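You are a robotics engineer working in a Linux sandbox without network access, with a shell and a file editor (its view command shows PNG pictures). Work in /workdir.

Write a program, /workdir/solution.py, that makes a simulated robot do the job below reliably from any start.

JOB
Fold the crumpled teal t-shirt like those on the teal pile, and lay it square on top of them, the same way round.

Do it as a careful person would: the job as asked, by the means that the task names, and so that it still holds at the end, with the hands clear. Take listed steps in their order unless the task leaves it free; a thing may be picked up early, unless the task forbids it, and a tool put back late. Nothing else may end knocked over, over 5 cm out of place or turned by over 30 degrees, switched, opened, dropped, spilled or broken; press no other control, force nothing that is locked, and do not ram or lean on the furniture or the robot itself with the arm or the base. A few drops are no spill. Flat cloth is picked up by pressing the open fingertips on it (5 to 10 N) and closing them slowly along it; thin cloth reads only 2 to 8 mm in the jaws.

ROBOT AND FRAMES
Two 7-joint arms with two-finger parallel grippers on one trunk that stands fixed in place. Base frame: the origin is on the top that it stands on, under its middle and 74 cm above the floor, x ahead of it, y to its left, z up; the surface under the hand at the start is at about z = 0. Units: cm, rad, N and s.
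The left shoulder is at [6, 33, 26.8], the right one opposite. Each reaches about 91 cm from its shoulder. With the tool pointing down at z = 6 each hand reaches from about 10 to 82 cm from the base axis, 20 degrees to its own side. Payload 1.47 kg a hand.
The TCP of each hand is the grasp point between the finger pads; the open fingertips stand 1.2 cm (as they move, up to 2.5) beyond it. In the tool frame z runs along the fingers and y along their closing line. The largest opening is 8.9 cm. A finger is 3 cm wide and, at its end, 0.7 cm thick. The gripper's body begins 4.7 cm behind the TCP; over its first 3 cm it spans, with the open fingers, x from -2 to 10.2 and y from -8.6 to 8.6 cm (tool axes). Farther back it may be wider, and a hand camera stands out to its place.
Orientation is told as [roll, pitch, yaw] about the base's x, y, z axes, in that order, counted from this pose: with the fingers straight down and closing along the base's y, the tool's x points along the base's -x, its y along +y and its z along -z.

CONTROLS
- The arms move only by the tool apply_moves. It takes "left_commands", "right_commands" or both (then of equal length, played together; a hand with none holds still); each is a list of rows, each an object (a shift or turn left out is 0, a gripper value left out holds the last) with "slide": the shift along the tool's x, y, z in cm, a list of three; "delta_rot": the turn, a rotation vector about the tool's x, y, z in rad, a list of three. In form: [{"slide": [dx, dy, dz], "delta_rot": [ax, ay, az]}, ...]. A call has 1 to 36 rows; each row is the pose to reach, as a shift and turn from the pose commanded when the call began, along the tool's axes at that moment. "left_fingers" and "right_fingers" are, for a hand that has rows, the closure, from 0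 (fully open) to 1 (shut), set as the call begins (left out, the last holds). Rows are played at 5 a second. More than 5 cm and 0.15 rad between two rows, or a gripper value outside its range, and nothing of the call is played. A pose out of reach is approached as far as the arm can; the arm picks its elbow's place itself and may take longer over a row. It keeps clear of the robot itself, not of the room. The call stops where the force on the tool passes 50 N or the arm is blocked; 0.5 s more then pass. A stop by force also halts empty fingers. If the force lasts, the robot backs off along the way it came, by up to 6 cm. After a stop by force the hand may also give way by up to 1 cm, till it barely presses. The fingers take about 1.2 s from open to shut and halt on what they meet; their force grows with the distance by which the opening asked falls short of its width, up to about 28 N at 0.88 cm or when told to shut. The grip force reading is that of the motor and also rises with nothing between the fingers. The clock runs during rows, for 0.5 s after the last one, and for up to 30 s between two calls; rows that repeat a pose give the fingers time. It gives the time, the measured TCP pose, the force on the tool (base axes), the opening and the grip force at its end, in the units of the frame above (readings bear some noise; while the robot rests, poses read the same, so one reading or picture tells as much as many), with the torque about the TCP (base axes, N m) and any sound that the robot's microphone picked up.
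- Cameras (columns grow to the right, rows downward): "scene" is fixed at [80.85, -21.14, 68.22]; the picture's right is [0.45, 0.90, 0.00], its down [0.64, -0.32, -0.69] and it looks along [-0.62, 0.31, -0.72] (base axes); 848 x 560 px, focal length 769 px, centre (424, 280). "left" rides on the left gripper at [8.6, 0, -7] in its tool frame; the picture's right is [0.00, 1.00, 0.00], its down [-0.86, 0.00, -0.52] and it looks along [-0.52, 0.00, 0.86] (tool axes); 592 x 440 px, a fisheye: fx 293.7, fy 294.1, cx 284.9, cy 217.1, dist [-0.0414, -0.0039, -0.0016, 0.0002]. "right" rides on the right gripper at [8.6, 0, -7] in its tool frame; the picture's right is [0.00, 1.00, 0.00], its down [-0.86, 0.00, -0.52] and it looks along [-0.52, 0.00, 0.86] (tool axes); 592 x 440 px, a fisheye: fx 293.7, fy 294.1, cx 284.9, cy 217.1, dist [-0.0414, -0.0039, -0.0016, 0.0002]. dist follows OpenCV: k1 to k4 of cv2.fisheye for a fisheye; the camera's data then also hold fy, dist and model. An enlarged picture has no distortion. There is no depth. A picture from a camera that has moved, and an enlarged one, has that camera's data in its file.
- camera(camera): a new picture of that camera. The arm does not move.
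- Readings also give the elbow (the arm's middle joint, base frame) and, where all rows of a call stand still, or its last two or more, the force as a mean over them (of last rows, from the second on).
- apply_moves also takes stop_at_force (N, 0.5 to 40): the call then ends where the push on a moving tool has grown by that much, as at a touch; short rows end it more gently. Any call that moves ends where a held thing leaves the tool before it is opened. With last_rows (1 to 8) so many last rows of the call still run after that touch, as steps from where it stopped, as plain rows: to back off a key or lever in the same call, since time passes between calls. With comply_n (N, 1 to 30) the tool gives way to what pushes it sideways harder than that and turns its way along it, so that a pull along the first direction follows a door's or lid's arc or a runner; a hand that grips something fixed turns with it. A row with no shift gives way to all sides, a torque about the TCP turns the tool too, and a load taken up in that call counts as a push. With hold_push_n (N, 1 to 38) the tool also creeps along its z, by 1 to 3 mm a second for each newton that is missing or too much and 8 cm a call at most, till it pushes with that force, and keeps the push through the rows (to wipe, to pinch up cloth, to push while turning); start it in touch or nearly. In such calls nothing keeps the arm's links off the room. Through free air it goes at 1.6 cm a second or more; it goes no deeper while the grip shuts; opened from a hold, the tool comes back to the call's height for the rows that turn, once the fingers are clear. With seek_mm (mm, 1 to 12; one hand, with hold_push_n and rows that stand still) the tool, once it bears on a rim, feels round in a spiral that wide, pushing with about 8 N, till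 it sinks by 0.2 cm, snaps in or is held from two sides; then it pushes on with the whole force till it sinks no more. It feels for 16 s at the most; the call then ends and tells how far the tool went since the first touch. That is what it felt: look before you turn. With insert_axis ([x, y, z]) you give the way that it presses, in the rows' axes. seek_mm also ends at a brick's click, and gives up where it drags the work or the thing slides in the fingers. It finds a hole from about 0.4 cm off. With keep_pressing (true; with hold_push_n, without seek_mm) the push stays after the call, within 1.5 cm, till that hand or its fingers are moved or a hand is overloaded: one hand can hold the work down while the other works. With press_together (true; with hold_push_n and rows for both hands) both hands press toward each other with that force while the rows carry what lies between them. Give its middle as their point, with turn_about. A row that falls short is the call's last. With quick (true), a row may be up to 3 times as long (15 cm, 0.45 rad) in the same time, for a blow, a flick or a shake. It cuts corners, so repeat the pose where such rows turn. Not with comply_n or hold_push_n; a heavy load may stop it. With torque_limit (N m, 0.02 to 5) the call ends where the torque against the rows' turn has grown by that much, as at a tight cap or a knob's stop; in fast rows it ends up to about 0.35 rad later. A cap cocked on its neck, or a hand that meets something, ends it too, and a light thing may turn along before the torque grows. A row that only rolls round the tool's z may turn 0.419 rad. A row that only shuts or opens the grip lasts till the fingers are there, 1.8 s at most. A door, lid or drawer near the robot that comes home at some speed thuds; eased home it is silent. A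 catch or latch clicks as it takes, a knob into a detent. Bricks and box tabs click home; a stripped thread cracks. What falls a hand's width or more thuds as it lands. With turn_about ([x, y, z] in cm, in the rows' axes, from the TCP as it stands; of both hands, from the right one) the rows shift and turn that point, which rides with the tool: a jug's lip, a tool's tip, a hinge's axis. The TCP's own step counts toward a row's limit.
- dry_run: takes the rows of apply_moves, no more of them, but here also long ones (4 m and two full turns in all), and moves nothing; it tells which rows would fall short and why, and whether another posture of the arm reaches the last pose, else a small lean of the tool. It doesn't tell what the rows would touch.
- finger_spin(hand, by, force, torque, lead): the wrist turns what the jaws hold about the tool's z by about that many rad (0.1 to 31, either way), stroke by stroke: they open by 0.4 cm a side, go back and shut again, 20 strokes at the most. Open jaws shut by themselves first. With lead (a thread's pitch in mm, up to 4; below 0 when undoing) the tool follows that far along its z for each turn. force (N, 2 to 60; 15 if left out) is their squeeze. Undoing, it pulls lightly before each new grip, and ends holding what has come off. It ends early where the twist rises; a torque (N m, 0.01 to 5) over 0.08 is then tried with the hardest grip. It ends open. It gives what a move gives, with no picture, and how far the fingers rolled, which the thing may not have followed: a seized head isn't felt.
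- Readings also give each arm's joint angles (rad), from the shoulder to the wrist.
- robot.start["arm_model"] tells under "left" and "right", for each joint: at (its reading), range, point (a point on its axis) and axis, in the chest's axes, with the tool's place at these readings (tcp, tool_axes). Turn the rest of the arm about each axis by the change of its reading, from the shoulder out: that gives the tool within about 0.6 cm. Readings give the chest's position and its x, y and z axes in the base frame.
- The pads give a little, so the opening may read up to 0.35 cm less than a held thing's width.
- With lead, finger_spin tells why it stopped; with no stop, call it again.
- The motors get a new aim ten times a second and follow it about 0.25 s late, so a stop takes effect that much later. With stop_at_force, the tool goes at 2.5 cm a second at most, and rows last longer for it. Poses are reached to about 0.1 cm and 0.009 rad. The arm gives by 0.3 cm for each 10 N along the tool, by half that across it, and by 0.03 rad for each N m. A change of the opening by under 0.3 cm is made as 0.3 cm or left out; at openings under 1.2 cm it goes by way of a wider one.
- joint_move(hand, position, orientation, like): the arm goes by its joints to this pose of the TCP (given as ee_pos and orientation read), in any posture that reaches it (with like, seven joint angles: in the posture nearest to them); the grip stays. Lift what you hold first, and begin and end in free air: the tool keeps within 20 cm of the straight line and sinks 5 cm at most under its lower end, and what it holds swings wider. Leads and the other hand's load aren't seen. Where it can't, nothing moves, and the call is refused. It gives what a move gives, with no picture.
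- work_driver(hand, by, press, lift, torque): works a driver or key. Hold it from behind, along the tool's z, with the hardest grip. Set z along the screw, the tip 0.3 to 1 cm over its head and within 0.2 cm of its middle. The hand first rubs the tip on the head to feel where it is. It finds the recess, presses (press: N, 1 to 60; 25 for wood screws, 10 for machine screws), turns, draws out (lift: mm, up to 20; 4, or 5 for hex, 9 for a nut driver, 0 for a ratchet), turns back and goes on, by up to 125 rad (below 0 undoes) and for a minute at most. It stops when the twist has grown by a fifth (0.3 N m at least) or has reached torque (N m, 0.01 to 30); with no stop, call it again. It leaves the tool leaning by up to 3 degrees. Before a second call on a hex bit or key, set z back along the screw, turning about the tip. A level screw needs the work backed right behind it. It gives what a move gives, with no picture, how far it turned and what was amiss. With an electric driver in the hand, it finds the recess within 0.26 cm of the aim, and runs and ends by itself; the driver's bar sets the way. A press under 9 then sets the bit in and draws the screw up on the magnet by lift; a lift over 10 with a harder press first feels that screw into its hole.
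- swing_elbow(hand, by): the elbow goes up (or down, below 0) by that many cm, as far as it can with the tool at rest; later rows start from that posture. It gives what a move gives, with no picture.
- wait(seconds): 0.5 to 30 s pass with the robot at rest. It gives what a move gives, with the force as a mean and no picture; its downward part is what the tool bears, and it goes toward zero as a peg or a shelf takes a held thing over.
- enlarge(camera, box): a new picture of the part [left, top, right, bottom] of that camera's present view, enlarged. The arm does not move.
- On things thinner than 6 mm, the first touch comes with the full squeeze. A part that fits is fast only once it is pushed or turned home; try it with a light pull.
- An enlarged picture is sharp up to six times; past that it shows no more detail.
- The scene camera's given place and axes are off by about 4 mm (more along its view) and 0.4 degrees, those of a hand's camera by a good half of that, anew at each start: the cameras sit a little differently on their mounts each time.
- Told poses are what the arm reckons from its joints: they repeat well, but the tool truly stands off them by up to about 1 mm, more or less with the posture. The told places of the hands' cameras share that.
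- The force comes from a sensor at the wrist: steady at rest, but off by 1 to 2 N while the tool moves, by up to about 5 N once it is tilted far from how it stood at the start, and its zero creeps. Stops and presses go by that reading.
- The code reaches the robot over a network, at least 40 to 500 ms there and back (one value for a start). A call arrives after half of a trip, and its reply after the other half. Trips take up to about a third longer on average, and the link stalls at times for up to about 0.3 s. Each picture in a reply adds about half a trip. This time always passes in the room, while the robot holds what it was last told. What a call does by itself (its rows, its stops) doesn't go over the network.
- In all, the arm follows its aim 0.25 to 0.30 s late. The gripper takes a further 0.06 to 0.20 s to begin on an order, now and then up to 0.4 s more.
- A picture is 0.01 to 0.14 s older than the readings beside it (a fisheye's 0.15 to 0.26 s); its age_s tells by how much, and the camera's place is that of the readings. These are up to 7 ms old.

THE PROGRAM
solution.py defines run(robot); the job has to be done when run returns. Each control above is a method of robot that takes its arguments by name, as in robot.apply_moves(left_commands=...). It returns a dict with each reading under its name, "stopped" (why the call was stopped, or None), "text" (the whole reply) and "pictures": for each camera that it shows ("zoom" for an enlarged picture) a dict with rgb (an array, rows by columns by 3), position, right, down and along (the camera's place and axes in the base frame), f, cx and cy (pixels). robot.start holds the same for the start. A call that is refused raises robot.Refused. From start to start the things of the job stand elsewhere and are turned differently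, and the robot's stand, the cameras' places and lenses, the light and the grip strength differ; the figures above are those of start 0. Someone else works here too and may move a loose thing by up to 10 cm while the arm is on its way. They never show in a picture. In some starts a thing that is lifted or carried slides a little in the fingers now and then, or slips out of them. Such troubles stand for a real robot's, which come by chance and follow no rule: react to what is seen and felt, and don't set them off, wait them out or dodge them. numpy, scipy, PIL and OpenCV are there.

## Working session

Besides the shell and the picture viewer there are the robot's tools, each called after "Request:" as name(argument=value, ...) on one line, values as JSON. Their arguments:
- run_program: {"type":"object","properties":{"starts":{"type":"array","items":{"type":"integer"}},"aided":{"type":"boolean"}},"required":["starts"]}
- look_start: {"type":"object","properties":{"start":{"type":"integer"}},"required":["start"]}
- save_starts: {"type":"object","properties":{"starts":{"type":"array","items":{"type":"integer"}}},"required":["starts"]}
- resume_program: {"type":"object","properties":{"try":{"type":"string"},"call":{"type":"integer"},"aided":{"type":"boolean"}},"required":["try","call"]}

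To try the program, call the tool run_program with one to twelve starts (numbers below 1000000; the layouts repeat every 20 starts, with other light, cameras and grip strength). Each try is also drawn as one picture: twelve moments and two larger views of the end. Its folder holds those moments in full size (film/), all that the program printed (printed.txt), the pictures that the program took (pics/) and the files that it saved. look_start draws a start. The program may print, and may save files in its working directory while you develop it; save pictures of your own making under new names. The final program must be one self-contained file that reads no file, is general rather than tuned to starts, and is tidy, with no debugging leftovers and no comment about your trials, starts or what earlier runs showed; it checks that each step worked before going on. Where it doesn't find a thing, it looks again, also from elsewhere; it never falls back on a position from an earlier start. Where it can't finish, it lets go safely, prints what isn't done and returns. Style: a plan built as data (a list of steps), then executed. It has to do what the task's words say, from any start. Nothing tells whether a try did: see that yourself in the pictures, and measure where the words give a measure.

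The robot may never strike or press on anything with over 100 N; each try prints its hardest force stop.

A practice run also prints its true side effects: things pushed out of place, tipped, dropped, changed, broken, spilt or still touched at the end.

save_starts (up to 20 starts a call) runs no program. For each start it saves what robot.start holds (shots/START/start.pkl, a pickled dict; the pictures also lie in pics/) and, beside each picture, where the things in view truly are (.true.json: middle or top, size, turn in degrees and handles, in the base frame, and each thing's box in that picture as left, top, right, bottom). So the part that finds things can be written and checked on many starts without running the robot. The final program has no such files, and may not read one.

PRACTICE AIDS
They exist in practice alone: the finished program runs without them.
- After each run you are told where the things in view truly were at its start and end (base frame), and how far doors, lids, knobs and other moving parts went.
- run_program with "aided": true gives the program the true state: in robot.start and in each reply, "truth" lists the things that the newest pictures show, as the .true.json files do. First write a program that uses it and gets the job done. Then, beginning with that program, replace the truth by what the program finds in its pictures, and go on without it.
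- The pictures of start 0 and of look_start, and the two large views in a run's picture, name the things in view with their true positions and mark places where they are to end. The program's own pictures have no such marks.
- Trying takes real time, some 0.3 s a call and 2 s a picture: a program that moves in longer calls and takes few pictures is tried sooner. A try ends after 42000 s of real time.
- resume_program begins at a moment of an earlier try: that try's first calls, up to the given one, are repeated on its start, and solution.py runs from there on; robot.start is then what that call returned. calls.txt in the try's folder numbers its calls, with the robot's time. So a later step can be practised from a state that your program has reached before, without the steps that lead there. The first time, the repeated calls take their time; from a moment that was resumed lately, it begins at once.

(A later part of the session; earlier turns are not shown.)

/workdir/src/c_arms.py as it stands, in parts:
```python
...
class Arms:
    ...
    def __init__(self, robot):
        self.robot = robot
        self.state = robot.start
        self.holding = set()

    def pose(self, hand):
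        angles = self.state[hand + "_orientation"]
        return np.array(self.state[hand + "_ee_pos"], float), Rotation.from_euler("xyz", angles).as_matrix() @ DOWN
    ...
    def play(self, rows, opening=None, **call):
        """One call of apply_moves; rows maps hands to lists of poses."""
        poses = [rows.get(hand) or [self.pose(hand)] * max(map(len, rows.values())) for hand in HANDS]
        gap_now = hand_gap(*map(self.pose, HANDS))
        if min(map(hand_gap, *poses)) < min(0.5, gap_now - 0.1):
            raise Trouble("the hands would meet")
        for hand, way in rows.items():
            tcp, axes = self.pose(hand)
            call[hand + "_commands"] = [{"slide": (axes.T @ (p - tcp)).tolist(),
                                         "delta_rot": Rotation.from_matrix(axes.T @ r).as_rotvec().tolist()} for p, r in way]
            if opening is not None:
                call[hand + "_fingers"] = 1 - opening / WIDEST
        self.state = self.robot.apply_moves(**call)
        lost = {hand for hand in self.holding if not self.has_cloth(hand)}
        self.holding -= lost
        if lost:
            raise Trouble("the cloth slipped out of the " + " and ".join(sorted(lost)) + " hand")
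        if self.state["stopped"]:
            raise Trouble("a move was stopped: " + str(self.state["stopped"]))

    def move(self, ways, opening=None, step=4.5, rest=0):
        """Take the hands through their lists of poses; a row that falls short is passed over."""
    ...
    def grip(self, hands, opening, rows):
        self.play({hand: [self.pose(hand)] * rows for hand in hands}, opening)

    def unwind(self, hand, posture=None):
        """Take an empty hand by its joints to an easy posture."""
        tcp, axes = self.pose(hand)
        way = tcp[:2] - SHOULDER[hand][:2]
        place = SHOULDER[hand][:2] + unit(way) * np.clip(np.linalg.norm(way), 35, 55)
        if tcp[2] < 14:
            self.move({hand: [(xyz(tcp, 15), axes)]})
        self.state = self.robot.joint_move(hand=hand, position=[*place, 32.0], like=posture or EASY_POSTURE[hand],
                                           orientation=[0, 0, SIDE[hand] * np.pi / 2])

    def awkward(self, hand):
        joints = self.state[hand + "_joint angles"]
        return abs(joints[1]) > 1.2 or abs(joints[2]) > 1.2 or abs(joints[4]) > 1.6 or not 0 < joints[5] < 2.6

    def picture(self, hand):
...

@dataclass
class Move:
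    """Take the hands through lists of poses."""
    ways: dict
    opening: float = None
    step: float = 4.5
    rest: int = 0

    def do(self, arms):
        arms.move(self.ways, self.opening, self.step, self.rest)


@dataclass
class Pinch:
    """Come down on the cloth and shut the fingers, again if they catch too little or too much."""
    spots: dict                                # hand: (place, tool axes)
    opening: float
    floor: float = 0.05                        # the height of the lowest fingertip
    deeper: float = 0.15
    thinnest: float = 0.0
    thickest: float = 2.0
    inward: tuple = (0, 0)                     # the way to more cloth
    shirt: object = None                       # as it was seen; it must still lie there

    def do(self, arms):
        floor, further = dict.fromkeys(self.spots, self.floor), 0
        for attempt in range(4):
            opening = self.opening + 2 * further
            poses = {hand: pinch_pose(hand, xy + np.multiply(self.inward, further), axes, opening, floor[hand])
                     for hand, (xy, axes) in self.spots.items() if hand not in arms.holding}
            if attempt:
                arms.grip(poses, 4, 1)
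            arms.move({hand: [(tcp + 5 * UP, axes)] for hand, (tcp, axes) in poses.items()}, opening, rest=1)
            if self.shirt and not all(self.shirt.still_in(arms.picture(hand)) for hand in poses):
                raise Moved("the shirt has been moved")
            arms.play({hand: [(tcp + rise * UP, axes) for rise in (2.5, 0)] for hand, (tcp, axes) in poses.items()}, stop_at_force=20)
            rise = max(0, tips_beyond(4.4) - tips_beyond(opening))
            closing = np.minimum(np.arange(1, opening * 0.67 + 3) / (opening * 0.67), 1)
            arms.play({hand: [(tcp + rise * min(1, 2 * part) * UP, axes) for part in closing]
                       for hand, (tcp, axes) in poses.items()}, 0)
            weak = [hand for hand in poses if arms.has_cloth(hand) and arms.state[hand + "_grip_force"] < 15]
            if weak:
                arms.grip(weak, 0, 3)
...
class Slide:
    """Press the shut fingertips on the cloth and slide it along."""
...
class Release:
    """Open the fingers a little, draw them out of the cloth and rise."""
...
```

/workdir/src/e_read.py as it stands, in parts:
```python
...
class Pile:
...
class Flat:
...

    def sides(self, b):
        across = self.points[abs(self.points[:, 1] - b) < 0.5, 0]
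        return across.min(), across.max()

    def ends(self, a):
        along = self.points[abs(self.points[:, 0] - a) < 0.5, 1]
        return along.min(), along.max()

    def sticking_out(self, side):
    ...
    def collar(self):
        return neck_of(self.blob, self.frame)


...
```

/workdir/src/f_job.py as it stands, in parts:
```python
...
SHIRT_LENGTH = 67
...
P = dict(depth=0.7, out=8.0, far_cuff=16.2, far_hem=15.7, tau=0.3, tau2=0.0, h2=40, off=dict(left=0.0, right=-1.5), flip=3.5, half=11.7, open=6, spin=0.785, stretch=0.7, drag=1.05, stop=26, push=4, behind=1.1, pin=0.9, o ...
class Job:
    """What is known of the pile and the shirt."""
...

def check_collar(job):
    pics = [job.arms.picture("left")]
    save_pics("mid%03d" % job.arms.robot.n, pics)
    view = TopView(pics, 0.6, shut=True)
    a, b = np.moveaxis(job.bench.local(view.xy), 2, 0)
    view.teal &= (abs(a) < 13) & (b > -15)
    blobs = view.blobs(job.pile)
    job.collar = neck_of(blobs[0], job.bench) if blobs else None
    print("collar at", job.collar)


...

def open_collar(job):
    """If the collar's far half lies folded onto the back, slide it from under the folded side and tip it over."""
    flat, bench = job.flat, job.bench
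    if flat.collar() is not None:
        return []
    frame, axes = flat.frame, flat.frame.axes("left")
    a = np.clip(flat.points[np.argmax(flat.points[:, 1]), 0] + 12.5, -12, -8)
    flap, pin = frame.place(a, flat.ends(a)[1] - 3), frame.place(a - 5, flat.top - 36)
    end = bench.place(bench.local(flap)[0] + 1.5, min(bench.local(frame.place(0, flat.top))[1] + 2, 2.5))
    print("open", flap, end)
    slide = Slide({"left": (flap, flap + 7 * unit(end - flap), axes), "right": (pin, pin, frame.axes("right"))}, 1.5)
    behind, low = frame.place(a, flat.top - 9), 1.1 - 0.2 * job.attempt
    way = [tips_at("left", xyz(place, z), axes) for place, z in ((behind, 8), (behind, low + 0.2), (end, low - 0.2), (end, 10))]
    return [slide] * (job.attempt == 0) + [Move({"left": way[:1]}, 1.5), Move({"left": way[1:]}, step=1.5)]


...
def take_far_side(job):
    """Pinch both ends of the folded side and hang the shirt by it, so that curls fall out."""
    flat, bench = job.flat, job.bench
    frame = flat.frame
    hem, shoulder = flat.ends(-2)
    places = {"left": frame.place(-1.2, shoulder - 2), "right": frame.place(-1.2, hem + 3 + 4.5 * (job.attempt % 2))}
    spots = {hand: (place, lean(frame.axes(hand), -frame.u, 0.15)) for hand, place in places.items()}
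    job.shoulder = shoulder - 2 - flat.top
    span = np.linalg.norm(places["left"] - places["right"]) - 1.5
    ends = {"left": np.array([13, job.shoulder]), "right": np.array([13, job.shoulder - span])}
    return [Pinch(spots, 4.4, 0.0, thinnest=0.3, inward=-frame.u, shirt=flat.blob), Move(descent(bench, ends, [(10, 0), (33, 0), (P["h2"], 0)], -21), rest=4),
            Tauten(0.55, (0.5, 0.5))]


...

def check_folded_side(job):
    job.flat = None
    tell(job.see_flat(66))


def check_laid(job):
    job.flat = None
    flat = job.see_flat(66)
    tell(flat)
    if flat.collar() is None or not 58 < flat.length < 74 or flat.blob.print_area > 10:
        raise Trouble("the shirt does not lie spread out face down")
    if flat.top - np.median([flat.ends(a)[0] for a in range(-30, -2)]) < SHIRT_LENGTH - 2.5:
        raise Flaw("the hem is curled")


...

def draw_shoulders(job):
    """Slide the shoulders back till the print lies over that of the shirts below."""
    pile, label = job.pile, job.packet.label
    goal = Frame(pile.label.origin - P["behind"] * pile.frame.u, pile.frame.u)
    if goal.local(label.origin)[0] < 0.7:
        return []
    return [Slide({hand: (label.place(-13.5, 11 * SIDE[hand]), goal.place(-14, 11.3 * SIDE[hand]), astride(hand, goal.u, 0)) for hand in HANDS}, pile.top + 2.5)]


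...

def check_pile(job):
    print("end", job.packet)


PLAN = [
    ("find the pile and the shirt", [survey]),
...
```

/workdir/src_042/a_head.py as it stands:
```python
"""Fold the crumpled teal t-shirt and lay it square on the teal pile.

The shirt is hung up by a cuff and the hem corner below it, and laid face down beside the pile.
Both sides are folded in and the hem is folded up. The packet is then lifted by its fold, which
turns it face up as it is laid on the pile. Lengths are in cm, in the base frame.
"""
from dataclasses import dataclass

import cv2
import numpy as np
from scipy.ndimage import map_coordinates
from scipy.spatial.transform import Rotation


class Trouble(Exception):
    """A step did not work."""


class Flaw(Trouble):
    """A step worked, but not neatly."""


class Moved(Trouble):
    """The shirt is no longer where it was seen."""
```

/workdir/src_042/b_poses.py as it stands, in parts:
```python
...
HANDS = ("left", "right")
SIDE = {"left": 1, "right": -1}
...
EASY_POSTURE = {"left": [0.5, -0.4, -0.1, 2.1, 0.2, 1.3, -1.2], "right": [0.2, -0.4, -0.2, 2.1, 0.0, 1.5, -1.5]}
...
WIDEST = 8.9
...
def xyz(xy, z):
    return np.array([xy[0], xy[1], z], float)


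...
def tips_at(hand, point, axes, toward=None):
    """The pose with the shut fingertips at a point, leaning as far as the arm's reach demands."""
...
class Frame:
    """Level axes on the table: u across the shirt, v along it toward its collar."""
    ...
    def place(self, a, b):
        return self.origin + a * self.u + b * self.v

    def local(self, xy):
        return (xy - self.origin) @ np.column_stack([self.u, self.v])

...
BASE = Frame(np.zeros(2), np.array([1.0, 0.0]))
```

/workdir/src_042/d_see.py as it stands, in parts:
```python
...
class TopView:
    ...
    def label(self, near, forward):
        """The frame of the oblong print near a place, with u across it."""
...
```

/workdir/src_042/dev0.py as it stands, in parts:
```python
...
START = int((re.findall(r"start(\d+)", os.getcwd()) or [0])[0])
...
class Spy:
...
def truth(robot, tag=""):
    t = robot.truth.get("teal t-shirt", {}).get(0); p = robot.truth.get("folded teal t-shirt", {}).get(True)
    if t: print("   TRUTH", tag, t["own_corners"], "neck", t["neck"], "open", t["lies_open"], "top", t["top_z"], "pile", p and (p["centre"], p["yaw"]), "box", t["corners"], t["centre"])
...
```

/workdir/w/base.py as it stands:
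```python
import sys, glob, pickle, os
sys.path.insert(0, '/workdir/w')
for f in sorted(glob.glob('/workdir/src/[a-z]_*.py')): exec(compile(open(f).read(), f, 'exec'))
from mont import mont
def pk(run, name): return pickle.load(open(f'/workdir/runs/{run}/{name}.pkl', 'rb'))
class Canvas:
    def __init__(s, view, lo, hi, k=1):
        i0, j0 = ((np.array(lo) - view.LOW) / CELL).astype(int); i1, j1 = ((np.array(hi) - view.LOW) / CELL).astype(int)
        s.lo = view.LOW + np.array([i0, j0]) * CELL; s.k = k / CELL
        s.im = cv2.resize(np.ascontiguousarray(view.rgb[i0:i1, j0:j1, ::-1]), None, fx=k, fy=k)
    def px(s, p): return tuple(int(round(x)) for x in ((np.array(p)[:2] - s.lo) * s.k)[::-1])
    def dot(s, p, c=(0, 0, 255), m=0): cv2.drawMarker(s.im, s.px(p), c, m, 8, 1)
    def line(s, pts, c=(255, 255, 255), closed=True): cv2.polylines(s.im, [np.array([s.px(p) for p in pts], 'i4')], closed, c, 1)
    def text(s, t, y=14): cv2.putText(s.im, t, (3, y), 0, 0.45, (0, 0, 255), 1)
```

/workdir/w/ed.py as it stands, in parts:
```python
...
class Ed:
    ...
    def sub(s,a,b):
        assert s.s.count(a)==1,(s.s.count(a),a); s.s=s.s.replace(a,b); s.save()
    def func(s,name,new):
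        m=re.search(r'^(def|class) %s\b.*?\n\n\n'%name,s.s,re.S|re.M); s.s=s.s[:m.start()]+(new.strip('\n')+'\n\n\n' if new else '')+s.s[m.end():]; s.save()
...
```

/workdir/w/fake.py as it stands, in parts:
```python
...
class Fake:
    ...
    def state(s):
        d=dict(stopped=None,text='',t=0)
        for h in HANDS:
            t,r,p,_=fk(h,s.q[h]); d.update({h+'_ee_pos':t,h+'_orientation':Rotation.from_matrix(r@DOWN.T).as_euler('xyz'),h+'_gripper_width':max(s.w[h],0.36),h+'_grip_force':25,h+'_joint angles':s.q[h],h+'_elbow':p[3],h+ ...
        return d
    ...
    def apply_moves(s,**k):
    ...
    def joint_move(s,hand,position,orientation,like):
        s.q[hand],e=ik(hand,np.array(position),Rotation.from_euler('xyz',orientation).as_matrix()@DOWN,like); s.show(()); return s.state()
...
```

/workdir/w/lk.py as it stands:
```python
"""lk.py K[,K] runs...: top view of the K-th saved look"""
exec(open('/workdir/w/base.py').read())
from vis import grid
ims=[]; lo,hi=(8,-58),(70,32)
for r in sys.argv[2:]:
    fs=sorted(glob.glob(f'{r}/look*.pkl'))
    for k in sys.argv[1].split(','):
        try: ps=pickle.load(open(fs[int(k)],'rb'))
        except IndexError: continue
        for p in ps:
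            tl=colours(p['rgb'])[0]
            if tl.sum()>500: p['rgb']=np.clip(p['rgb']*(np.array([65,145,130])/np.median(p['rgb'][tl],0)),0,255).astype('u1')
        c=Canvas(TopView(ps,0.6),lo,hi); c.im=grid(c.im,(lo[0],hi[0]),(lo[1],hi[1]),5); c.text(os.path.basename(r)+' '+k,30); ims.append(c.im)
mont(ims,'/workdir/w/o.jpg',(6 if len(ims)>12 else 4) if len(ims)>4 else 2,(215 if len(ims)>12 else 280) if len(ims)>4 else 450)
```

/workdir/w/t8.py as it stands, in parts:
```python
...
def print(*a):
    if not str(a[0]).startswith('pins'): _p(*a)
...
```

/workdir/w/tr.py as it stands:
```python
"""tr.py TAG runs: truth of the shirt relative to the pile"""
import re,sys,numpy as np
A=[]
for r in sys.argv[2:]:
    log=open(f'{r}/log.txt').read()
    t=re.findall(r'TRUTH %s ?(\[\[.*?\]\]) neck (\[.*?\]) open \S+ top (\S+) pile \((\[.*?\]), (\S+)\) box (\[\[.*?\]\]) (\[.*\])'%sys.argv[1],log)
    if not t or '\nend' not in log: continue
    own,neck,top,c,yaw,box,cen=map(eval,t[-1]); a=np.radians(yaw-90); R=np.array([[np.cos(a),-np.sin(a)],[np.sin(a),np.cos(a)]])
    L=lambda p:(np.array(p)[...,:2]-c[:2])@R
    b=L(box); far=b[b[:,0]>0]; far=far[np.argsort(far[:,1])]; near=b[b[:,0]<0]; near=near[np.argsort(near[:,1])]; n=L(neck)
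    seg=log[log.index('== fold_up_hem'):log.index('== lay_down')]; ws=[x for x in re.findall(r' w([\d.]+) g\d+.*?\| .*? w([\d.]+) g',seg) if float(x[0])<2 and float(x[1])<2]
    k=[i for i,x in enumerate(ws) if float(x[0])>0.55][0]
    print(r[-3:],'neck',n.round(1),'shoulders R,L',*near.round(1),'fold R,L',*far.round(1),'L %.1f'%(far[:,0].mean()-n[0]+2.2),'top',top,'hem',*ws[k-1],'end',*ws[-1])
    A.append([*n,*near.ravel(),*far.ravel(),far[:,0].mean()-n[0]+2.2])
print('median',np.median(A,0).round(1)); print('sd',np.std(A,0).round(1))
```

Request:
resume_program(try="035_start122", call=44, aided=true)

```text
start 122: the program ran to its end; ended at 143 s after 44 calls; force stops 0; side effects: none; picture: runs/050_start122/film.png
truly, at the start (base frame, cm): teal t-shirt middle [48.5, 1.2, 2.0], its own corners (two of the hem, then the upper outer ends) [[61.0, 5.4, 0.2], [56.3, 7.6, 0.2], [56.4, 4.4, 0.5], [51.0, 7.8, 6.8]], the middle of its top edge [49.3, -23.5, 0.8], 26% lying open; folded teal t-shirt middle [47.0, 45.0, 2.9], turned 91.0 degrees
truly, at the end (base frame, cm): teal t-shirt middle [40.3, -4.2, 0.7], its own corners (two of the hem, then the upper outer ends) [[50.4, -40.7, 1.3], [24.8, -38.7, 0.2], [20.0, 8.1, 0.1], [39.5, 14.5, 1.0]], the middle of its top edge [43.9, 26.0, 0.2], 71% lying open; folded teal t-shirt middle [47.0, 45.0, 2.9], turned 91.0 degrees; folded teal t-shirt middle [46.4, 45.7, 0.9], turned 89.0 degrees
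FLAW the collar lies folded over
FLAW the collar lies folded over
FLAW the collar lies folded over
```

Request:
resume_program(try="040_start172", call=48, aided=true)

```text
start 172: the program ran to its end; ended at 169 s after 38 calls; force stops 0; side effects: none; picture: runs/051_start172/film.png
truly, at the start (base frame, cm): teal t-shirt middle [43.6, -1.8, 2.0], its own corners (two of the hem, then the upper outer ends) [[56.6, 0.2, 0.2], [52.4, 3.2, 0.2], [51.9, -0.1, 0.5], [47.2, 4.3, 6.8]], the middle of its top edge [40.2, -26.3, 0.8], 26% lying open; folded teal t-shirt middle [37.0, 44.9, 2.9], turned 91.0 degrees
truly, at the end (base frame, cm): teal t-shirt middle [39.4, -0.8, 0.6], its own corners (two of the hem, then the upper outer ends) [[50.5, -36.5, 1.1], [23.5, -35.0, 0.2], [17.3, 11.1, 0.1], [38.3, 18.5, 1.0]], the middle of its top edge [41.5, 29.5, 0.2], 70% lying open; folded teal t-shirt middle [37.0, 44.9, 2.9], turned 91.0 degrees; folded teal t-shirt middle [36.4, 45.7, 0.9], turned 89.0 degrees
FLAW the collar lies folded over
FLAW the collar lies folded over
FLAW the collar lies folded over
TROUBLE check_laid the shirt does not lie spread out face down
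```

```bash
cd /workdir; cat runs/05[01]*/log.txt | grep -v "^#\|TRUTH\|==" | cut -c1-120 | head -24; python3 w/lk.py 1,2,3,4,5 runs/050* runs/051*
```

```text
flat Frame(origin=array([59.58, 26.6 ]), u=array([ 1.  , -0.02])) len 61.6 med 62.0 collar None sides [[-37.5, -7.4], [-
open [50.32 17.8 ] [51.82 28.1 ]
FLAW the collar lies folded over
open [47.52 25.2 ] [49.02 28.1 ]
FLAW the collar lies folded over
open [47.72 25.2 ] [49.22 28.1 ]
FLAW the collar lies folded over
flat Frame(origin=array([58.42, 27.4 ]), u=array([ 1.  , -0.01])) len 66.6 med 67.0 collar -13.715763108833542 sides [[-
flat Frame(origin=array([58.57, 26.6 ]), u=array([ 1.  , -0.01])) len 59.9 med 58.6 collar None sides [[-38.5, -3.1], [-
open [49.23 18.4 ] [50.73 28.1 ]
FLAW the collar lies folded over
open [46.34 25.2 ] [47.84 28.1 ]
FLAW the collar lies folded over
open [46.34 25.2 ] [47.84 28.1 ]
FLAW the collar lies folded over
flat Frame(origin=array([57.03, 28.2 ]), u=array([1., 0.])) len 63.4 med 64.2 collar None sides [[-37.0, 0.4], [-43.0, -
TROUBLE the shirt does not lie spread out face down
```

View /workdir/w/o.jpg

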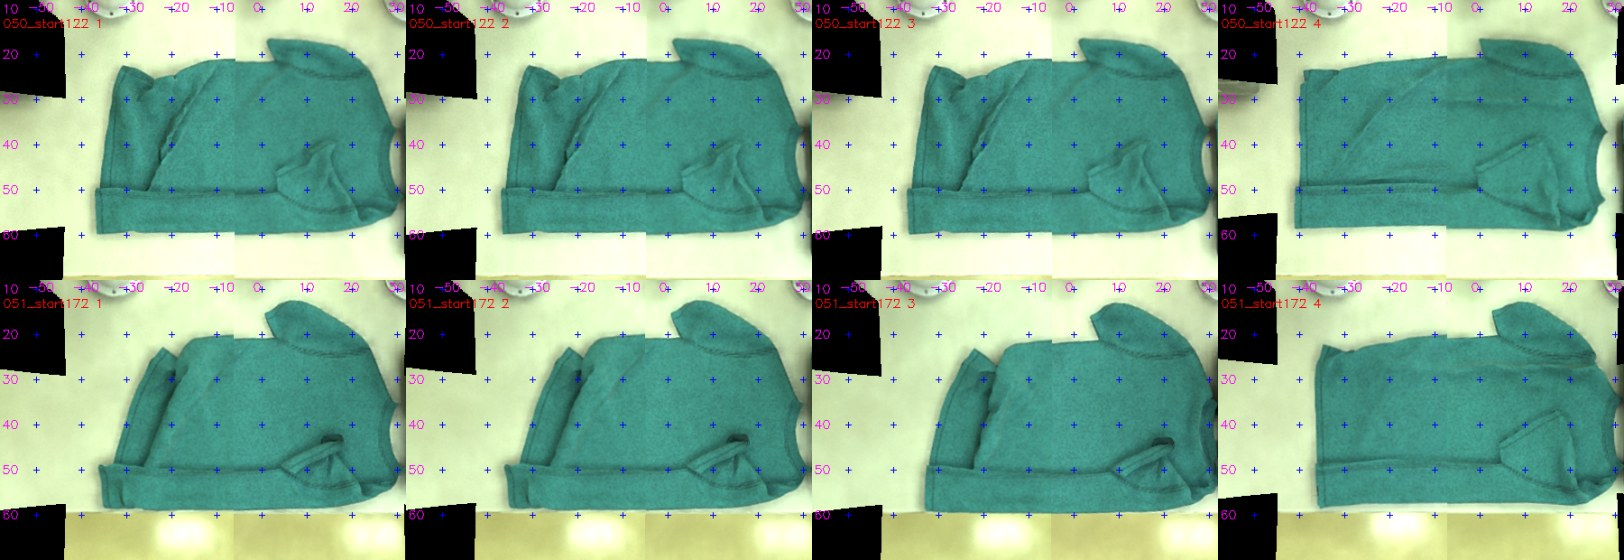

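```bash
cd /workdir; cat > w/x.py <<'E'
from ed import Ed
import re
e=Ed('f_job.py')
e.func('open_collar','''def open_collar(job):
    """If the collar's far half lies folded onto the back, slide it from under the folded side and tip it over."""
    flat = job.flat
    if flat.collar() is not None:
        return []
    frame, axes = flat.frame, flat.frame.axes("left")
    a = np.clip(flat.points[np.argmax(flat.points[:, 1]), 0] + 12.5, -12, -8)
    flap, back = frame.place(a, flat.ends(a)[1] - 3), frame.place(a - 5, flat.top - 36)
    steps, top = [], flat.top
    if not job.attempt:
        steps = [Slide({"left": (flap, flap + frame.u + 3 * frame.v, axes), "right": (back, back - 4 * frame.v, frame.axes("right"))}, 1.5)]
        top -= 3.5
    way = [tips_at("left", xyz(frame.place(a + out, top + b), z), axes) for out, b, z in ((0, -9, 8), (0, -9, 1.3), (1.5, 1.5, 0.9), (1.5, 1.5, 10))]
    return steps + [Move({"left": way[:1]}, 1.5), Move({"left": way[1:]}, step=1.5)]
''')
e.sub('''    job.shoulder = shoulder - 2 - flat.top
''','''    job.shoulder = shoulder - 2 - flat.top - 3 * (flat.collar() is None)
''')
e.sub('''    if flat.collar() is None or not 58 < flat.length''','''    if flat.collar() is None or not 56 < flat.length''')
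e.s=e.s[:e.s.index('PLAN = [')]+'''@dataclass
class Stage:
    """A part of the job. Its functions look, check, or return the steps that the arms take next."""
    name: str
    parts: list
    look_again: object = None                  # before a new attempt that follows a mishap
    attempts: int = 3

    def do(self, job):
        for job.attempt in range(self.attempts):
            try:
                for part in self.parts:
                    print("==", part.__name__)
                    job.arms.run(part(job) or [])
                return
            except Flaw as flaw:
                say(f"{self.name}: {flaw}")
            except Trouble as trouble:
                if job.attempt == self.attempts - 1:
                    raise
                say(f"{self.name}: {trouble}")
                job.arms.put_back()
                if self.look_again:
                    self.look_again(job)


PLAN = [
    Stage("find the pile and the shirt", [survey]),
    Stage("hang the shirt up by one side", [take_cuff, take_hem, hang, check_hang]),
    Stage("lay it out and fold that side in", [lay_out, find_collar, fold_far_side, see_spread], attempts=1),
    Stage("open the collar", [open_collar, check_open], see_spread, attempts=2),
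    Stage("hang it smooth", [take_far_side, lay_again, check_laid], see_spread),
    Stage("fold the near side in", [fold_near_side, check_strip], check_face_down),
    Stage("turn the sleeve in", [fold_sleeve, check_sleeve], check_strip),
    Stage("bring the hem within reach", [bring_hem_nearer, check_strip], check_strip),
    Stage("fold the hem up", [fold_up_hem], check_strip),
    Stage("lay the shirt on the pile", [lift_packet, lay_down_packet, see_packet], attempts=1),
    Stage("set it square", [draw_shoulders, see_packet, check_square], see_packet),
]


def run(robot):
    job = Job(robot)
    if robot.start["t"] > 1: resume(job)
    for done, stage in enumerate(PLAN):
        try:
            stage.do(job)
            truth(robot)
        except (Trouble, robot.Refused) as trouble:
            say(f"Gave up: {trouble}. Not done: " + "; ".join(stage.name for stage in PLAN[done:]) + ".")
            job.arms.withdraw()
            return
    print("end", job.packet)
'''
e.sub('def check_collar(job)','def find_collar(job)')
e.sub('def check_folded_side(job)','def see_spread(job)')
e.func('check_laid','''def check_face_down(job):
    see_spread(job)
    flat = job.flat
    if flat.collar() is None or not 56 < flat.length < 74 or flat.blob.print_area > 10 or np.ptp(flat.sides(flat.top - 35)) < 32:
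        raise Trouble("the shirt does not lie spread out face down")


def check_laid(job):
    check_face_down(job)
    if job.flat.top - np.median([job.flat.ends(a)[0] for a in range(-30, -2)]) < SHIRT_LENGTH - 2.5:
        raise Flaw("the hem is curled")
''')
e.func('check_pile','''def check_square(job):
    if print_goal(job.pile).local(job.packet.label.origin)[0] > 1:
        raise Flaw("it lies too far forward")
''')
e.sub('''def draw_shoulders(job):''','''def print_goal(pile):
    return Frame(pile.label.origin - P["behind"] * pile.frame.u, pile.frame.u)


def draw_shoulders(job):''')
e.sub('''    goal = Frame(pile.label.origin - P["behind"] * pile.frame.u, pile.frame.u)
    if''','''    goal = print_goal(pile)
    if''')
e=Ed('e_read.py')
e.sub('''    def sides(self, b):
        across = self.points[abs(self.points[:, 1] - b) < 0.5, 0]
        return across.min(), across.max()

    def ends(self, a):
        along = self.points[abs(self.points[:, 0] - a) < 0.5, 1]
        return along.min(), along.max()
''','''    def extent(self, axis, at):
        line = self.points[abs(self.points[:, 1 - axis] - at) < 0.5, axis]
        if not len(line):
            raise Trouble("the shirt is out of shape")
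        return line.min(), line.max()

    def sides(self, b):
        return self.extent(0, b)

    def ends(self, a):
        return self.extent(1, a)
''')
e=Ed('c_arms.py')
e.sub('''        self.holding = set()

''','''        self.holding = set()
        self.trail = []                        # both hands' poses since the cloth was taken

''')
e.sub('''        self.state = self.robot.apply_moves(**call)
''','''        self.trail = self.trail + [tuple(map(self.pose, HANDS))] if self.holding else []
        self.state = self.robot.apply_moves(**call)
        if self.holding and not self.state["stopped"]:
            self.trail += list(zip(*poses))[1::2]
''')
e.sub('''    def unwind(self''','''    def put_back(self):
        """Carry what is still held back the way it came, let go, and raise the hands."""
        held, self.holding = self.holding, set()
        if held and self.trail:
            self.move(dict(zip(HANDS, zip(*self.trail[::-1]))))
        Release(opening=5).do(self)

    def withdraw(self):
        """End with empty hands clear of the work, as far as the arms still can."""
        for step in (self.put_back, lambda: self.grip(HANDS, WIDEST, 4), lambda: self.unwind("left"), lambda: self.unwind("right")):
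            with suppress(Trouble, self.robot.Refused):
                step()

    def unwind(self''')
e.sub('''        self.state = self.robot.joint_move(hand=hand, position=[*place, 32.0], like=posture or EASY_POSTURE[hand],
                                           orientation=[0, 0, SIDE[hand] * np.pi / 2])
''','''        try:
            self.state = self.robot.joint_move(hand=hand, position=[*place, 32.0], like=posture or EASY_POSTURE[hand],
                                               orientation=[0, 0, SIDE[hand] * np.pi / 2])
        except self.robot.Refused:
            print("unwind refused")
            self.move({hand: [(xyz(place, 32), BASE.axes(hand))]})
''')
e.sub('raise Moved(','raise Trouble(')
e=Ed('f_job.py'); e.sub('raise Moved(','raise Trouble(')
e=Ed('a_head.py')
e.sub('''class Moved(Trouble):
    """The shirt is no longer where it was seen."""


''','')
e.sub('from dataclasses','from contextlib import suppress\nfrom dataclasses')
E
(cd w; python3 x.py); cat > w/e.py <<'E'
LAY = {1: (42, 35), 4: (47, 50), 7: (47, 35), 8: (42, 50), 16: (42, 50), 19: (42, 50), 11: (42, 45), 12: (37, 45), 18: (47, 50)}
def say(text):
    print("SAY", text); builtins.print(text[:150])
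def resume(job):
    c = np.array(LAY.get(START % 20, (47, 45)), float)
    job.pile = Pile(Frame(c + (0.4, 0), BASE.u), 35.3, 28.2, 3.5, Frame(c + (0.8, 0), BASE.u)); job.bench = Frame(np.array([min(43.5, c[0] + 6), min(c[1] - 19.4, 26)]), BASE.u)
    resume2(job)
real_run = run
def run(robot):
    np.set_printoptions(precision=2, suppress=True, legacy="1.25")
    vary(); real_run(Spy(robot))
E
cat > w/v.py <<'E'
def vary():
    P["push"] = (2.5, 4)[START % 2]
def resume2(job):
    pass
E
sh mk.sh; grep -n "wound\|Refused\|TROUBLE" runs/035_start127/log.txt | cut -c1-300; tail -3 runs/035_start127/printed.txt | cut -c1-300
```

```text
62:TROUBLE a pose is out of reach
TROUBLE lay_again a pose is out of reach
```

Request:
run_program(starts=[180,181,182,183,184,186,187,188,191,192,198,199], aided=true)

```text
start 180: the program ran to its end; ended at 225 s after 134 calls; force stops 0; side effects: none; picture: runs/052_start180/film.png
truly, at the start (base frame, cm): teal t-shirt middle [47.2, 4.0, 2.0], its own corners (two of the hem, then the upper outer ends) [[60.3, 6.1, 0.2], [56.1, 9.0, 0.2], [55.6, 5.8, 0.5], [50.9, 10.1, 6.8]], the middle of its top edge [44.0, -20.5, 0.8], 26% lying open; folded teal t-shirt middle [47.0, 45.0, 2.9], turned 91.0 degrees; folded teal t-shirt middle [46.4, 45.7, 0.9], turned 89.0 degrees
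truly, at the end (base frame, cm): teal t-shirt middle [50.3, 45.3, 5.3], its own corners (two of the hem, then the upper outer ends) [[35.4, 36.3, 4.6], [36.0, 54.4, 4.8], [47.3, 40.7, 5.7], [46.4, 49.8, 6.0]], the middle of its top edge [33.6, 46.1, 4.3], 27% lying open; folded teal t-shirt middle [47.0, 45.0, 2.9], turned 91.0 degrees; folded teal t-shirt middle [46.4, 45.7, 0.9], turned 89.0 degrees

start 181: the program ran to its end; ended at 243 s after 140 calls; force stops 0; side effects: none; picture: runs/052_start181/film.png
truly, at the start (base frame, cm): teal t-shirt middle [46.5, -11.9, 2.0], its own corners (two of the hem, then the upper outer ends) [[59.4, -9.2, 0.2], [55.0, -6.4, 0.2], [54.7, -9.7, 0.5], [49.8, -5.6, 6.8]], the middle of its top edge [44.5, -36.6, 0.8], 26% lying open; folded teal t-shirt middle [42.0, 34.9, 2.9], turned 91.0 degrees; folded teal t-shirt middle [41.4, 35.7, 0.9], turned 89.0 degrees
truly, at the end (base frame, cm): teal t-shirt middle [45.1, 35.2, 5.2], its own corners (two of the hem, then the upper outer ends) [[28.9, 26.1, 4.5], [31.6, 42.4, 4.6], [43.1, 32.0, 4.4], [43.1, 38.1, 5.6]], the middle of its top edge [28.0, 35.1, 4.1], 28% lying open; folded teal t-shirt middle [41.7, 34.9, 2.9], turned 89.0 degrees; folded teal t-shirt middle [41.2, 35.9, 0.9], turned 87.0 degrees

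start 182: the program ran to its end; ended at 270 s after 135 calls; force stops 0; side effects: none; picture: runs/052_start182/film.png
truly, at the start (base frame, cm): teal t-shirt middle [48.5, 1.2, 2.0], its own corners (two of the hem, then the upper outer ends) [[61.0, 5.4, 0.2], [56.3, 7.6, 0.2], [56.4, 4.3, 0.5], [51.0, 7.8, 6.8]], the middle of its top edge [49.3, -23.5, 0.8], 26% lying open
truly, at the end (base frame, cm): teal t-shirt middle [50.0, 45.0, 5.3], its own corners (two of the hem, then the upper outer ends) [[34.4, 36.6, 4.4], [39.3, 53.7, 4.9], [46.7, 42.9, 4.8], [43.4, 48.5, 5.9]], the middle of its top edge [33.0, 44.6, 5.5], 27% lying open; folded teal t-shirt middle [47.0, 44.9, 2.9], turned 91.0 degrees; folded teal t-shirt middle [46.4, 45.7, 0.9], turned 89.0 degrees

start 183: the program ran to its end; ended at 261 s after 142 calls; force stops 0; side effects: none; picture: runs/052_start183/film.png
truly, at the start (base frame, cm): teal t-shirt middle [51.4, -4.4, 2.0], its own corners (two of the hem, then the upper outer ends) [[64.6, -3.5, 0.2], [60.6, -0.2, 0.2], [59.9, -3.4, 0.5], [55.6, 1.3, 6.8]], the middle of its top edge [46.0, -28.6, 0.8], 26% lying open; folded teal t-shirt middle [47.0, 45.0, 2.9], turned 91.0 degrees; folded teal t-shirt middle [46.4, 45.7, 0.9], turned 89.0 degrees
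truly, at the end (base frame, cm): teal t-shirt middle [49.5, 43.9, 5.1], its own corners (two of the hem, then the upper outer ends) [[35.7, 40.9, 4.7], [34.6, 53.0, 4.6], [48.9, 41.1, 4.5], [43.0, 48.7, 6.0]], the middle of its top edge [31.7, 44.0, 4.1], 28% lying open; folded teal t-shirt middle [47.0, 44.9, 2.9], turned 91.0 degrees; folded teal t-shirt middle [46.4, 45.7, 0.9], turned 89.0 degrees

start 184: the program ran to its end; ended at 233 s after 140 calls; force stops 0; side effects: none; picture: runs/052_start184/film.png
truly, at the start (base frame, cm): teal t-shirt middle [47.1, 2.4, 2.0], its own corners (two of the hem, then the upper outer ends) [[60.2, 3.5, 0.2], [56.3, 6.8, 0.2], [55.5, 3.5, 0.5], [51.2, 8.2, 6.8]], the middle of its top edge [41.9, -21.8, 0.8], 26% lying open; folded teal t-shirt middle [47.0, 49.9, 2.9], turned 91.0 degrees; folded teal t-shirt middle [46.4, 50.7, 0.9], turned 89.0 degrees
truly, at the end (base frame, cm): teal t-shirt middle [50.0, 50.9, 5.5], its own corners (two of the hem, then the upper outer ends) [[34.8, 43.1, 4.4], [42.0, 59.3, 4.7], [49.3, 49.0, 4.4], [46.0, 54.6, 4.7]], the middle of its top edge [34.7, 52.0, 4.1], 27% lying open; folded teal t-shirt middle [47.0, 49.9, 2.9], turned 91.0 degrees; folded teal t-shirt middle [46.4, 50.7, 0.9], turned 89.0 degrees

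start 186: the program ran to its end; ended at 253 s after 138 calls; force stops 0; side effects: none; picture: runs/052_start186/film.png
truly, at the start (base frame, cm): teal t-shirt middle [49.4, -3.4, 2.0], its own corners (two of the hem, then the upper outer ends) [[62.5, -1.5, 0.2], [58.3, 1.5, 0.2], [57.7, -1.7, 0.5], [53.1, 2.7, 6.8]], the middle of its top edge [45.8, -27.9, 0.8], 26% lying open; folded teal t-shirt middle [47.0, 45.0, 2.9], turned 91.0 degrees; folded teal t-shirt middle [46.4, 45.7, 0.9], turned 89.0 degrees
truly, at the end (base frame, cm): teal t-shirt middle [48.2, 43.5, 5.3], its own corners (two of the hem, then the upper outer ends) [[30.7, 36.9, 5.2], [34.1, 50.8, 5.2], [44.3, 40.5, 5.3], [42.5, 49.7, 6.3]], the middle of its top edge [38.4, 45.5, 8.5], 25% lying open; folded teal t-shirt middle [47.0, 45.0, 2.9], turned 91.0 degrees; folded teal t-shirt middle [46.4, 45.7, 0.9], turned 89.0 degrees

start 187: the program ran to its end; ended at 221 s after 133 calls; force stops 0; side effects: none; picture: runs/052_start187/film.png
truly, at the start (base frame, cm): teal t-shirt middle [49.2, -9.0, 2.0], its own corners (two of the hem, then the upper outer ends) [[62.4, -8.9, 0.2], [58.7, -5.4, 0.2], [57.7, -8.5, 0.5], [53.7, -3.6, 6.8]], the middle of its top edge [42.3, -32.8, 0.8], 26% lying open; folded teal t-shirt middle [47.0, 34.9, 2.9], turned 91.0 degrees; folded teal t-shirt middle [46.4, 35.7, 0.9], turned 89.0 degrees
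truly, at the end (base frame, cm): teal t-shirt middle [49.7, 34.9, 5.3], its own corners (two of the hem, then the upper outer ends) [[34.4, 27.0, 5.2], [36.1, 44.3, 4.1], [44.6, 30.9, 5.1], [45.1, 40.2, 6.2]], the middle of its top edge [32.7, 32.0, 4.1], 29% lying open; folded teal t-shirt middle [47.0, 34.9, 2.9], turned 91.0 degrees; folded teal t-shirt middle [46.4, 35.7, 0.9], turned 89.0 degrees

start 188: the program ran to its end; ended at 249 s after 156 calls; force stops 0; side effects: none; picture: runs/052_start188/film.png
truly, at the start (base frame, cm): teal t-shirt middle [43.0, 5.1, 2.0], its own corners (two of the hem, then the upper outer ends) [[55.2, 10.2, 0.2], [50.4, 12.1, 0.2], [50.7, 8.8, 0.5], [45.1, 11.9, 6.8]], the middle of its top edge [45.5, -19.5, 0.8], 26% lying open; folded teal t-shirt middle [42.0, 49.9, 2.9], turned 91.0 degrees; folded teal t-shirt middle [41.4, 50.7, 0.9], turned 89.0 degrees
truly, at the end (base frame, cm): teal t-shirt middle [45.8, 49.3, 5.4], its own corners (two of the hem, then the upper outer ends) [[29.1, 44.0, 5.3], [35.3, 59.7, 4.3], [43.1, 46.0, 5.2], [41.9, 54.6, 5.8]], the middle of its top edge [28.6, 50.0, 4.1], 28% lying open; folded teal t-shirt middle [42.0, 49.9, 2.9], turned 91.0 degrees; folded teal t-shirt middle [41.4, 50.7, 0.9], turned 89.0 degrees
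set it square: it lies too far forward
set it square: it lies too far forward
set it square: it lies too far forward

start 191: the program ran to its end; ended at 227 s after 135 calls; force stops 0; side effects: none; picture: runs/052_start191/film.png
truly, at the start (base frame, cm): teal t-shirt middle [44.0, 2.6, 2.0], its own corners (two of the hem, then the upper outer ends) [[57.2, 3.2, 0.2], [53.3, 6.6, 0.2], [52.5, 3.5, 0.5], [48.2, 8.3, 6.8]], the middle of its top edge [38.1, -21.4, 0.8], 26% lying open; folded teal t-shirt middle [42.0, 44.9, 2.9], turned 91.0 degrees; folded teal t-shirt middle [41.4, 45.7, 0.9], turned 89.0 degrees
truly, at the end (base frame, cm): teal t-shirt middle [44.4, 45.7, 5.3], its own corners (two of the hem, then the upper outer ends) [[30.3, 34.0, 4.4], [29.9, 53.8, 4.5], [42.0, 44.9, 5.4], [38.4, 46.7, 6.4]], the middle of its top edge [27.8, 47.5, 4.1], 28% lying open; folded teal t-shirt middle [42.0, 44.9, 2.9], turned 91.0 degrees; folded teal t-shirt middle [41.4, 45.7, 0.9], turned 89.0 degrees

start 192: the program ran to its end; ended at 229 s after 137 calls; force stops 0; side effects: none; picture: runs/052_start192/film.png
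truly, at the start (base frame, cm): teal t-shirt middle [43.6, -1.8, 2.0], its own corners (two of the hem, then the upper outer ends) [[56.6, 0.2, 0.2], [52.4, 3.2, 0.2], [51.9, -0.1, 0.5], [47.2, 4.3, 6.8]], the middle of its top edge [40.2, -26.3, 0.8], 26% lying open; folded teal t-shirt middle [37.0, 44.9, 2.9], turned 91.0 degrees; folded teal t-shirt middle [36.4, 45.7, 0.9], turned 89.0 degrees
truly, at the end (base frame, cm): teal t-shirt middle [33.3, 43.7, 5.2], its own corners (two of the hem, then the upper outer ends) [[17.1, 37.2, 5.6], [20.3, 53.2, 5.0], [33.5, 46.1, 4.9], [29.4, 46.8, 5.2]], the middle of its top edge [17.7, 47.8, 5.3], 26% lying open; folded teal t-shirt middle [37.0, 44.9, 2.9], turned 91.0 degrees; folded teal t-shirt middle [36.4, 45.7, 0.9], turned 89.0 degrees

start 198: the program ran to its end; ended at 221 s after 139 calls; force stops 0; side effects: none; picture: runs/052_start198/film.png
truly, at the start (base frame, cm): teal t-shirt middle [48.4, 8.6, 2.0], its own corners (two of the hem, then the upper outer ends) [[61.6, 9.6, 0.2], [57.6, 12.9, 0.2], [56.8, 9.6, 0.5], [52.5, 14.3, 6.8]], the middle of its top edge [43.1, -15.6, 0.8], 26% lying open; folded teal t-shirt middle [47.0, 50.0, 2.9], turned 91.0 degrees; folded teal t-shirt middle [46.4, 50.7, 0.9], turned 89.0 degrees
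truly, at the end (base frame, cm): teal t-shirt middle [49.7, 49.7, 5.4], its own corners (two of the hem, then the upper outer ends) [[34.4, 41.6, 4.6], [36.5, 59.4, 4.2], [47.9, 48.8, 4.5], [43.4, 51.0, 4.9]], the middle of its top edge [32.2, 51.2, 4.8], 29% lying open; folded teal t-shirt middle [47.0, 50.0, 2.9], turned 91.0 degrees; folded teal t-shirt middle [46.4, 50.7, 0.9], turned 89.0 degrees

start 199: the program ran to its end; ended at 224 s after 137 calls; force stops 0; side effects: none; picture: runs/052_start199/film.png
truly, at the start (base frame, cm): teal t-shirt middle [41.6, 6.7, 2.0], its own corners (two of the hem, then the upper outer ends) [[54.1, 11.0, 0.2], [49.4, 13.2, 0.2], [49.5, 9.9, 0.5], [44.1, 13.3, 6.8]], the middle of its top edge [42.7, -18.1, 0.8], 26% lying open
truly, at the end (base frame, cm): teal t-shirt middle [44.2, 49.4, 5.3], its own corners (two of the hem, then the upper outer ends) [[29.1, 41.5, 4.8], [33.1, 57.2, 5.7], [44.4, 48.5, 4.4], [38.8, 50.7, 4.7]], the middle of its top edge [28.7, 53.7, 6.0], 27% lying open; folded teal t-shirt middle [42.0, 49.9, 2.9], turned 91.0 degrees; folded teal t-shirt middle [41.4, 50.7, 0.9], turned 89.0 degrees
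turn the sleeve in: a sleeve sticks out
```

```bash
cd /workdir; python3 w/tr.py "" runs/052*; for r in runs/052*; do echo $r $(grep "^label\|^carry" $r/log.txt) $(grep "TRUTH packet" $r/log.txt | grep -o "neck [^]]*]"); done; python3 w/fin.py runs/052* >/dev/null
```

```text
180 neck [-13.4   1.3] shoulders R,L [-15.7 -10.8] [-15.2  11.7] fold R,L [ 18.2 -13.4] [18.7 13.4] L 34.0 top 8.0 hem 0.28 0.31 end 0.84 0.81
181 neck [-13.7  -0. ] shoulders R,L [-12.7 -13.9] [-14.7  12.7] fold R,L [ 19.2 -12.2] [18.3 14.9] L 34.7 top 7.7 hem 0.33 0.33 end 0.84 0.4
182 neck [-14.   -0.1] shoulders R,L [-14.2 -12.1] [-15.2  12.2] fold R,L [ 17.7 -13.3] [19.1 13.6] L 34.6 top 8.7 hem 0.21 0.23 end 0.71 0.76
183 neck [-15.3  -0.6] shoulders R,L [-15.2 -14.5] [-14.6  11.7] fold R,L [ 18.  -14.6] [18.8 12.4] L 35.9 top 7.5 hem 0.29 0.33 end 0.72 0.85
184 neck [-12.3   2.3] shoulders R,L [-14.7 -12.1] [-15.4  13.3] fold R,L [ 17.8 -12.7] [16.8 15.6] L 31.7 top 8.8 hem 0.22 0.3 end 0.89 0.7
186 neck [-8.6  0.7] shoulders R,L [-14.7 -13.6] [-12.7  11.5] fold R,L [ 13.3 -16.9] [17.8 11. ] L 26.3 top 11.2 hem 0.4 0.44 end 0.79 1.08
187 neck [-14.3  -2.6] shoulders R,L [-13.6 -14.4] [-15.9  11.1] fold R,L [ 18.2 -13.3] [17.6 15. ] L 34.4 top 7.9 hem 0.23 0.23 end 0.68 0.72
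188 neck [-13.4   0.3] shoulders R,L [-13.6 -12.9] [-14.   12.9] fold R,L [ 17.  -15.3] [19.  12.8] L 33.6 top 8.6 hem 0.2 0.33 end 0.59 0.73
191 neck [-14.2   2.8] shoulders R,L [-14.6 -12.6] [-13.7  12.8] fold R,L [ 17.5 -12.2] [15.2 15.1] L 32.7 top 8.0 hem 0.28 0.19 end 0.87 0.71
192 neck [-19.2   3.2] shoulders R,L [-20.9  -9.5] [-18.8  12.9] fold R,L [  8.8 -16.3] [13.7 10.5] L 32.7 top 9.8 hem 0.31 0.31 end 0.85 0.85
198 neck [-14.8   1.5] shoulders R,L [-14.6 -13.1] [-15.5  12.1] fold R,L [ 17. -15.] [18.  14.6] L 34.5 top 7.9 hem 0.31 0.24 end 0.82 0.75
199 neck [-13.2   4. ] shoulders R,L [-16.3 -10.2] [-13.8  13.3] fold R,L [ 13.9 -15.1] [19.7 12.7] L 32.3 top 8.8 hem 0.28 0.24 end 0.73 0.84
median [-13.9   1.  -14.7 -12.8 -15.   12.5  17.6 -14.   18.1  13.5  33.8]
sd [2.3 1.8 2.  1.5 1.5 0.7 2.8 1.5 1.7 1.6 2.3]
runs/052_start180 carry 14 label [-1.47 0.07] -0.8 label [-1.46 0.1 ] -0.9 neck [33.6, 46.1, 4.3] neck [33.6, 46.1, 4.3]
runs/052_start181 carry 24 label [0.92 0.41] 10.1 label [-0.14 0.32] 3.8 neck [29.0, 33.8, 4.1] neck [28.0, 35.1, 4.1]
runs/052_start182 carry 12 label [-1.11 -0.2 ] -0.4 label [-1.11 -0.22] -0.5 neck [33.0, 44.6, 5.5] neck [33.0, 44.6, 5.5]
runs/052_start183 carry 15 label [ 0.37 -1.38] -3.4 label [-0.5 -1.17] -0.8 neck [32.0, 43.9, 4.1] neck [31.7, 44.0, 4.1]
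runs/052_start184 carry 11 label [1.41 1.35] 4.8 label [-0.43 1.48] -3.4 neck [35.8, 51.7, 4.1] neck [34.7, 52.0, 4.1]
runs/052_start186 carry 14 label [-0.42 -0.55] -7.7 label [-0.41 -0.46] -7.8 neck [38.4, 45.5, 8.5] neck [38.4, 45.5, 8.5]
runs/052_start187 carry 24 label [-0.48 -1.07] 8.5 label [-0.51 -1.04] 8.6 neck [32.7, 32.0, 4.1] neck [32.7, 32.0, 4.1]
runs/052_start188 carry 13 label [ 1.73 -0.7 ] -0.8 label [ 1.03 -0.61] -0.3 label [ 0.99 -0.65] -0.2 label [ 0.98 -0.65] -0.2 neck [28.6, 50.0, 4.1] neck [28.6, 50.0, 4.1] neck [28.6, 50.0, 4.1] neck [28.6, 50.0, 4.1]
runs/052_start191 carry 13 label [-1.01 2.29] 1.0 label [-1.05 2.27] 1.1 neck [27.8, 47.5, 4.1] neck [27.8, 47.5, 4.1]
runs/052_start192 carry 14 label [-5.39 0.08] -10.0 label [-5.17 0.07] -9.8 neck [17.7, 47.8, 5.3] neck [17.7, 47.8, 5.3]
runs/052_start198 carry 10 label [-0.58 0.05] 2.1 label [-0.56 0.05] 2.0 neck [32.2, 51.2, 4.8] neck [32.2, 51.2, 4.8]
runs/052_start199 carry 13 label [-0.96 0.6 ] -11.7 label [-1. 0.59] -11.9 neck [28.7, 53.7, 6.0] neck [28.7, 53.7, 6.0]
```

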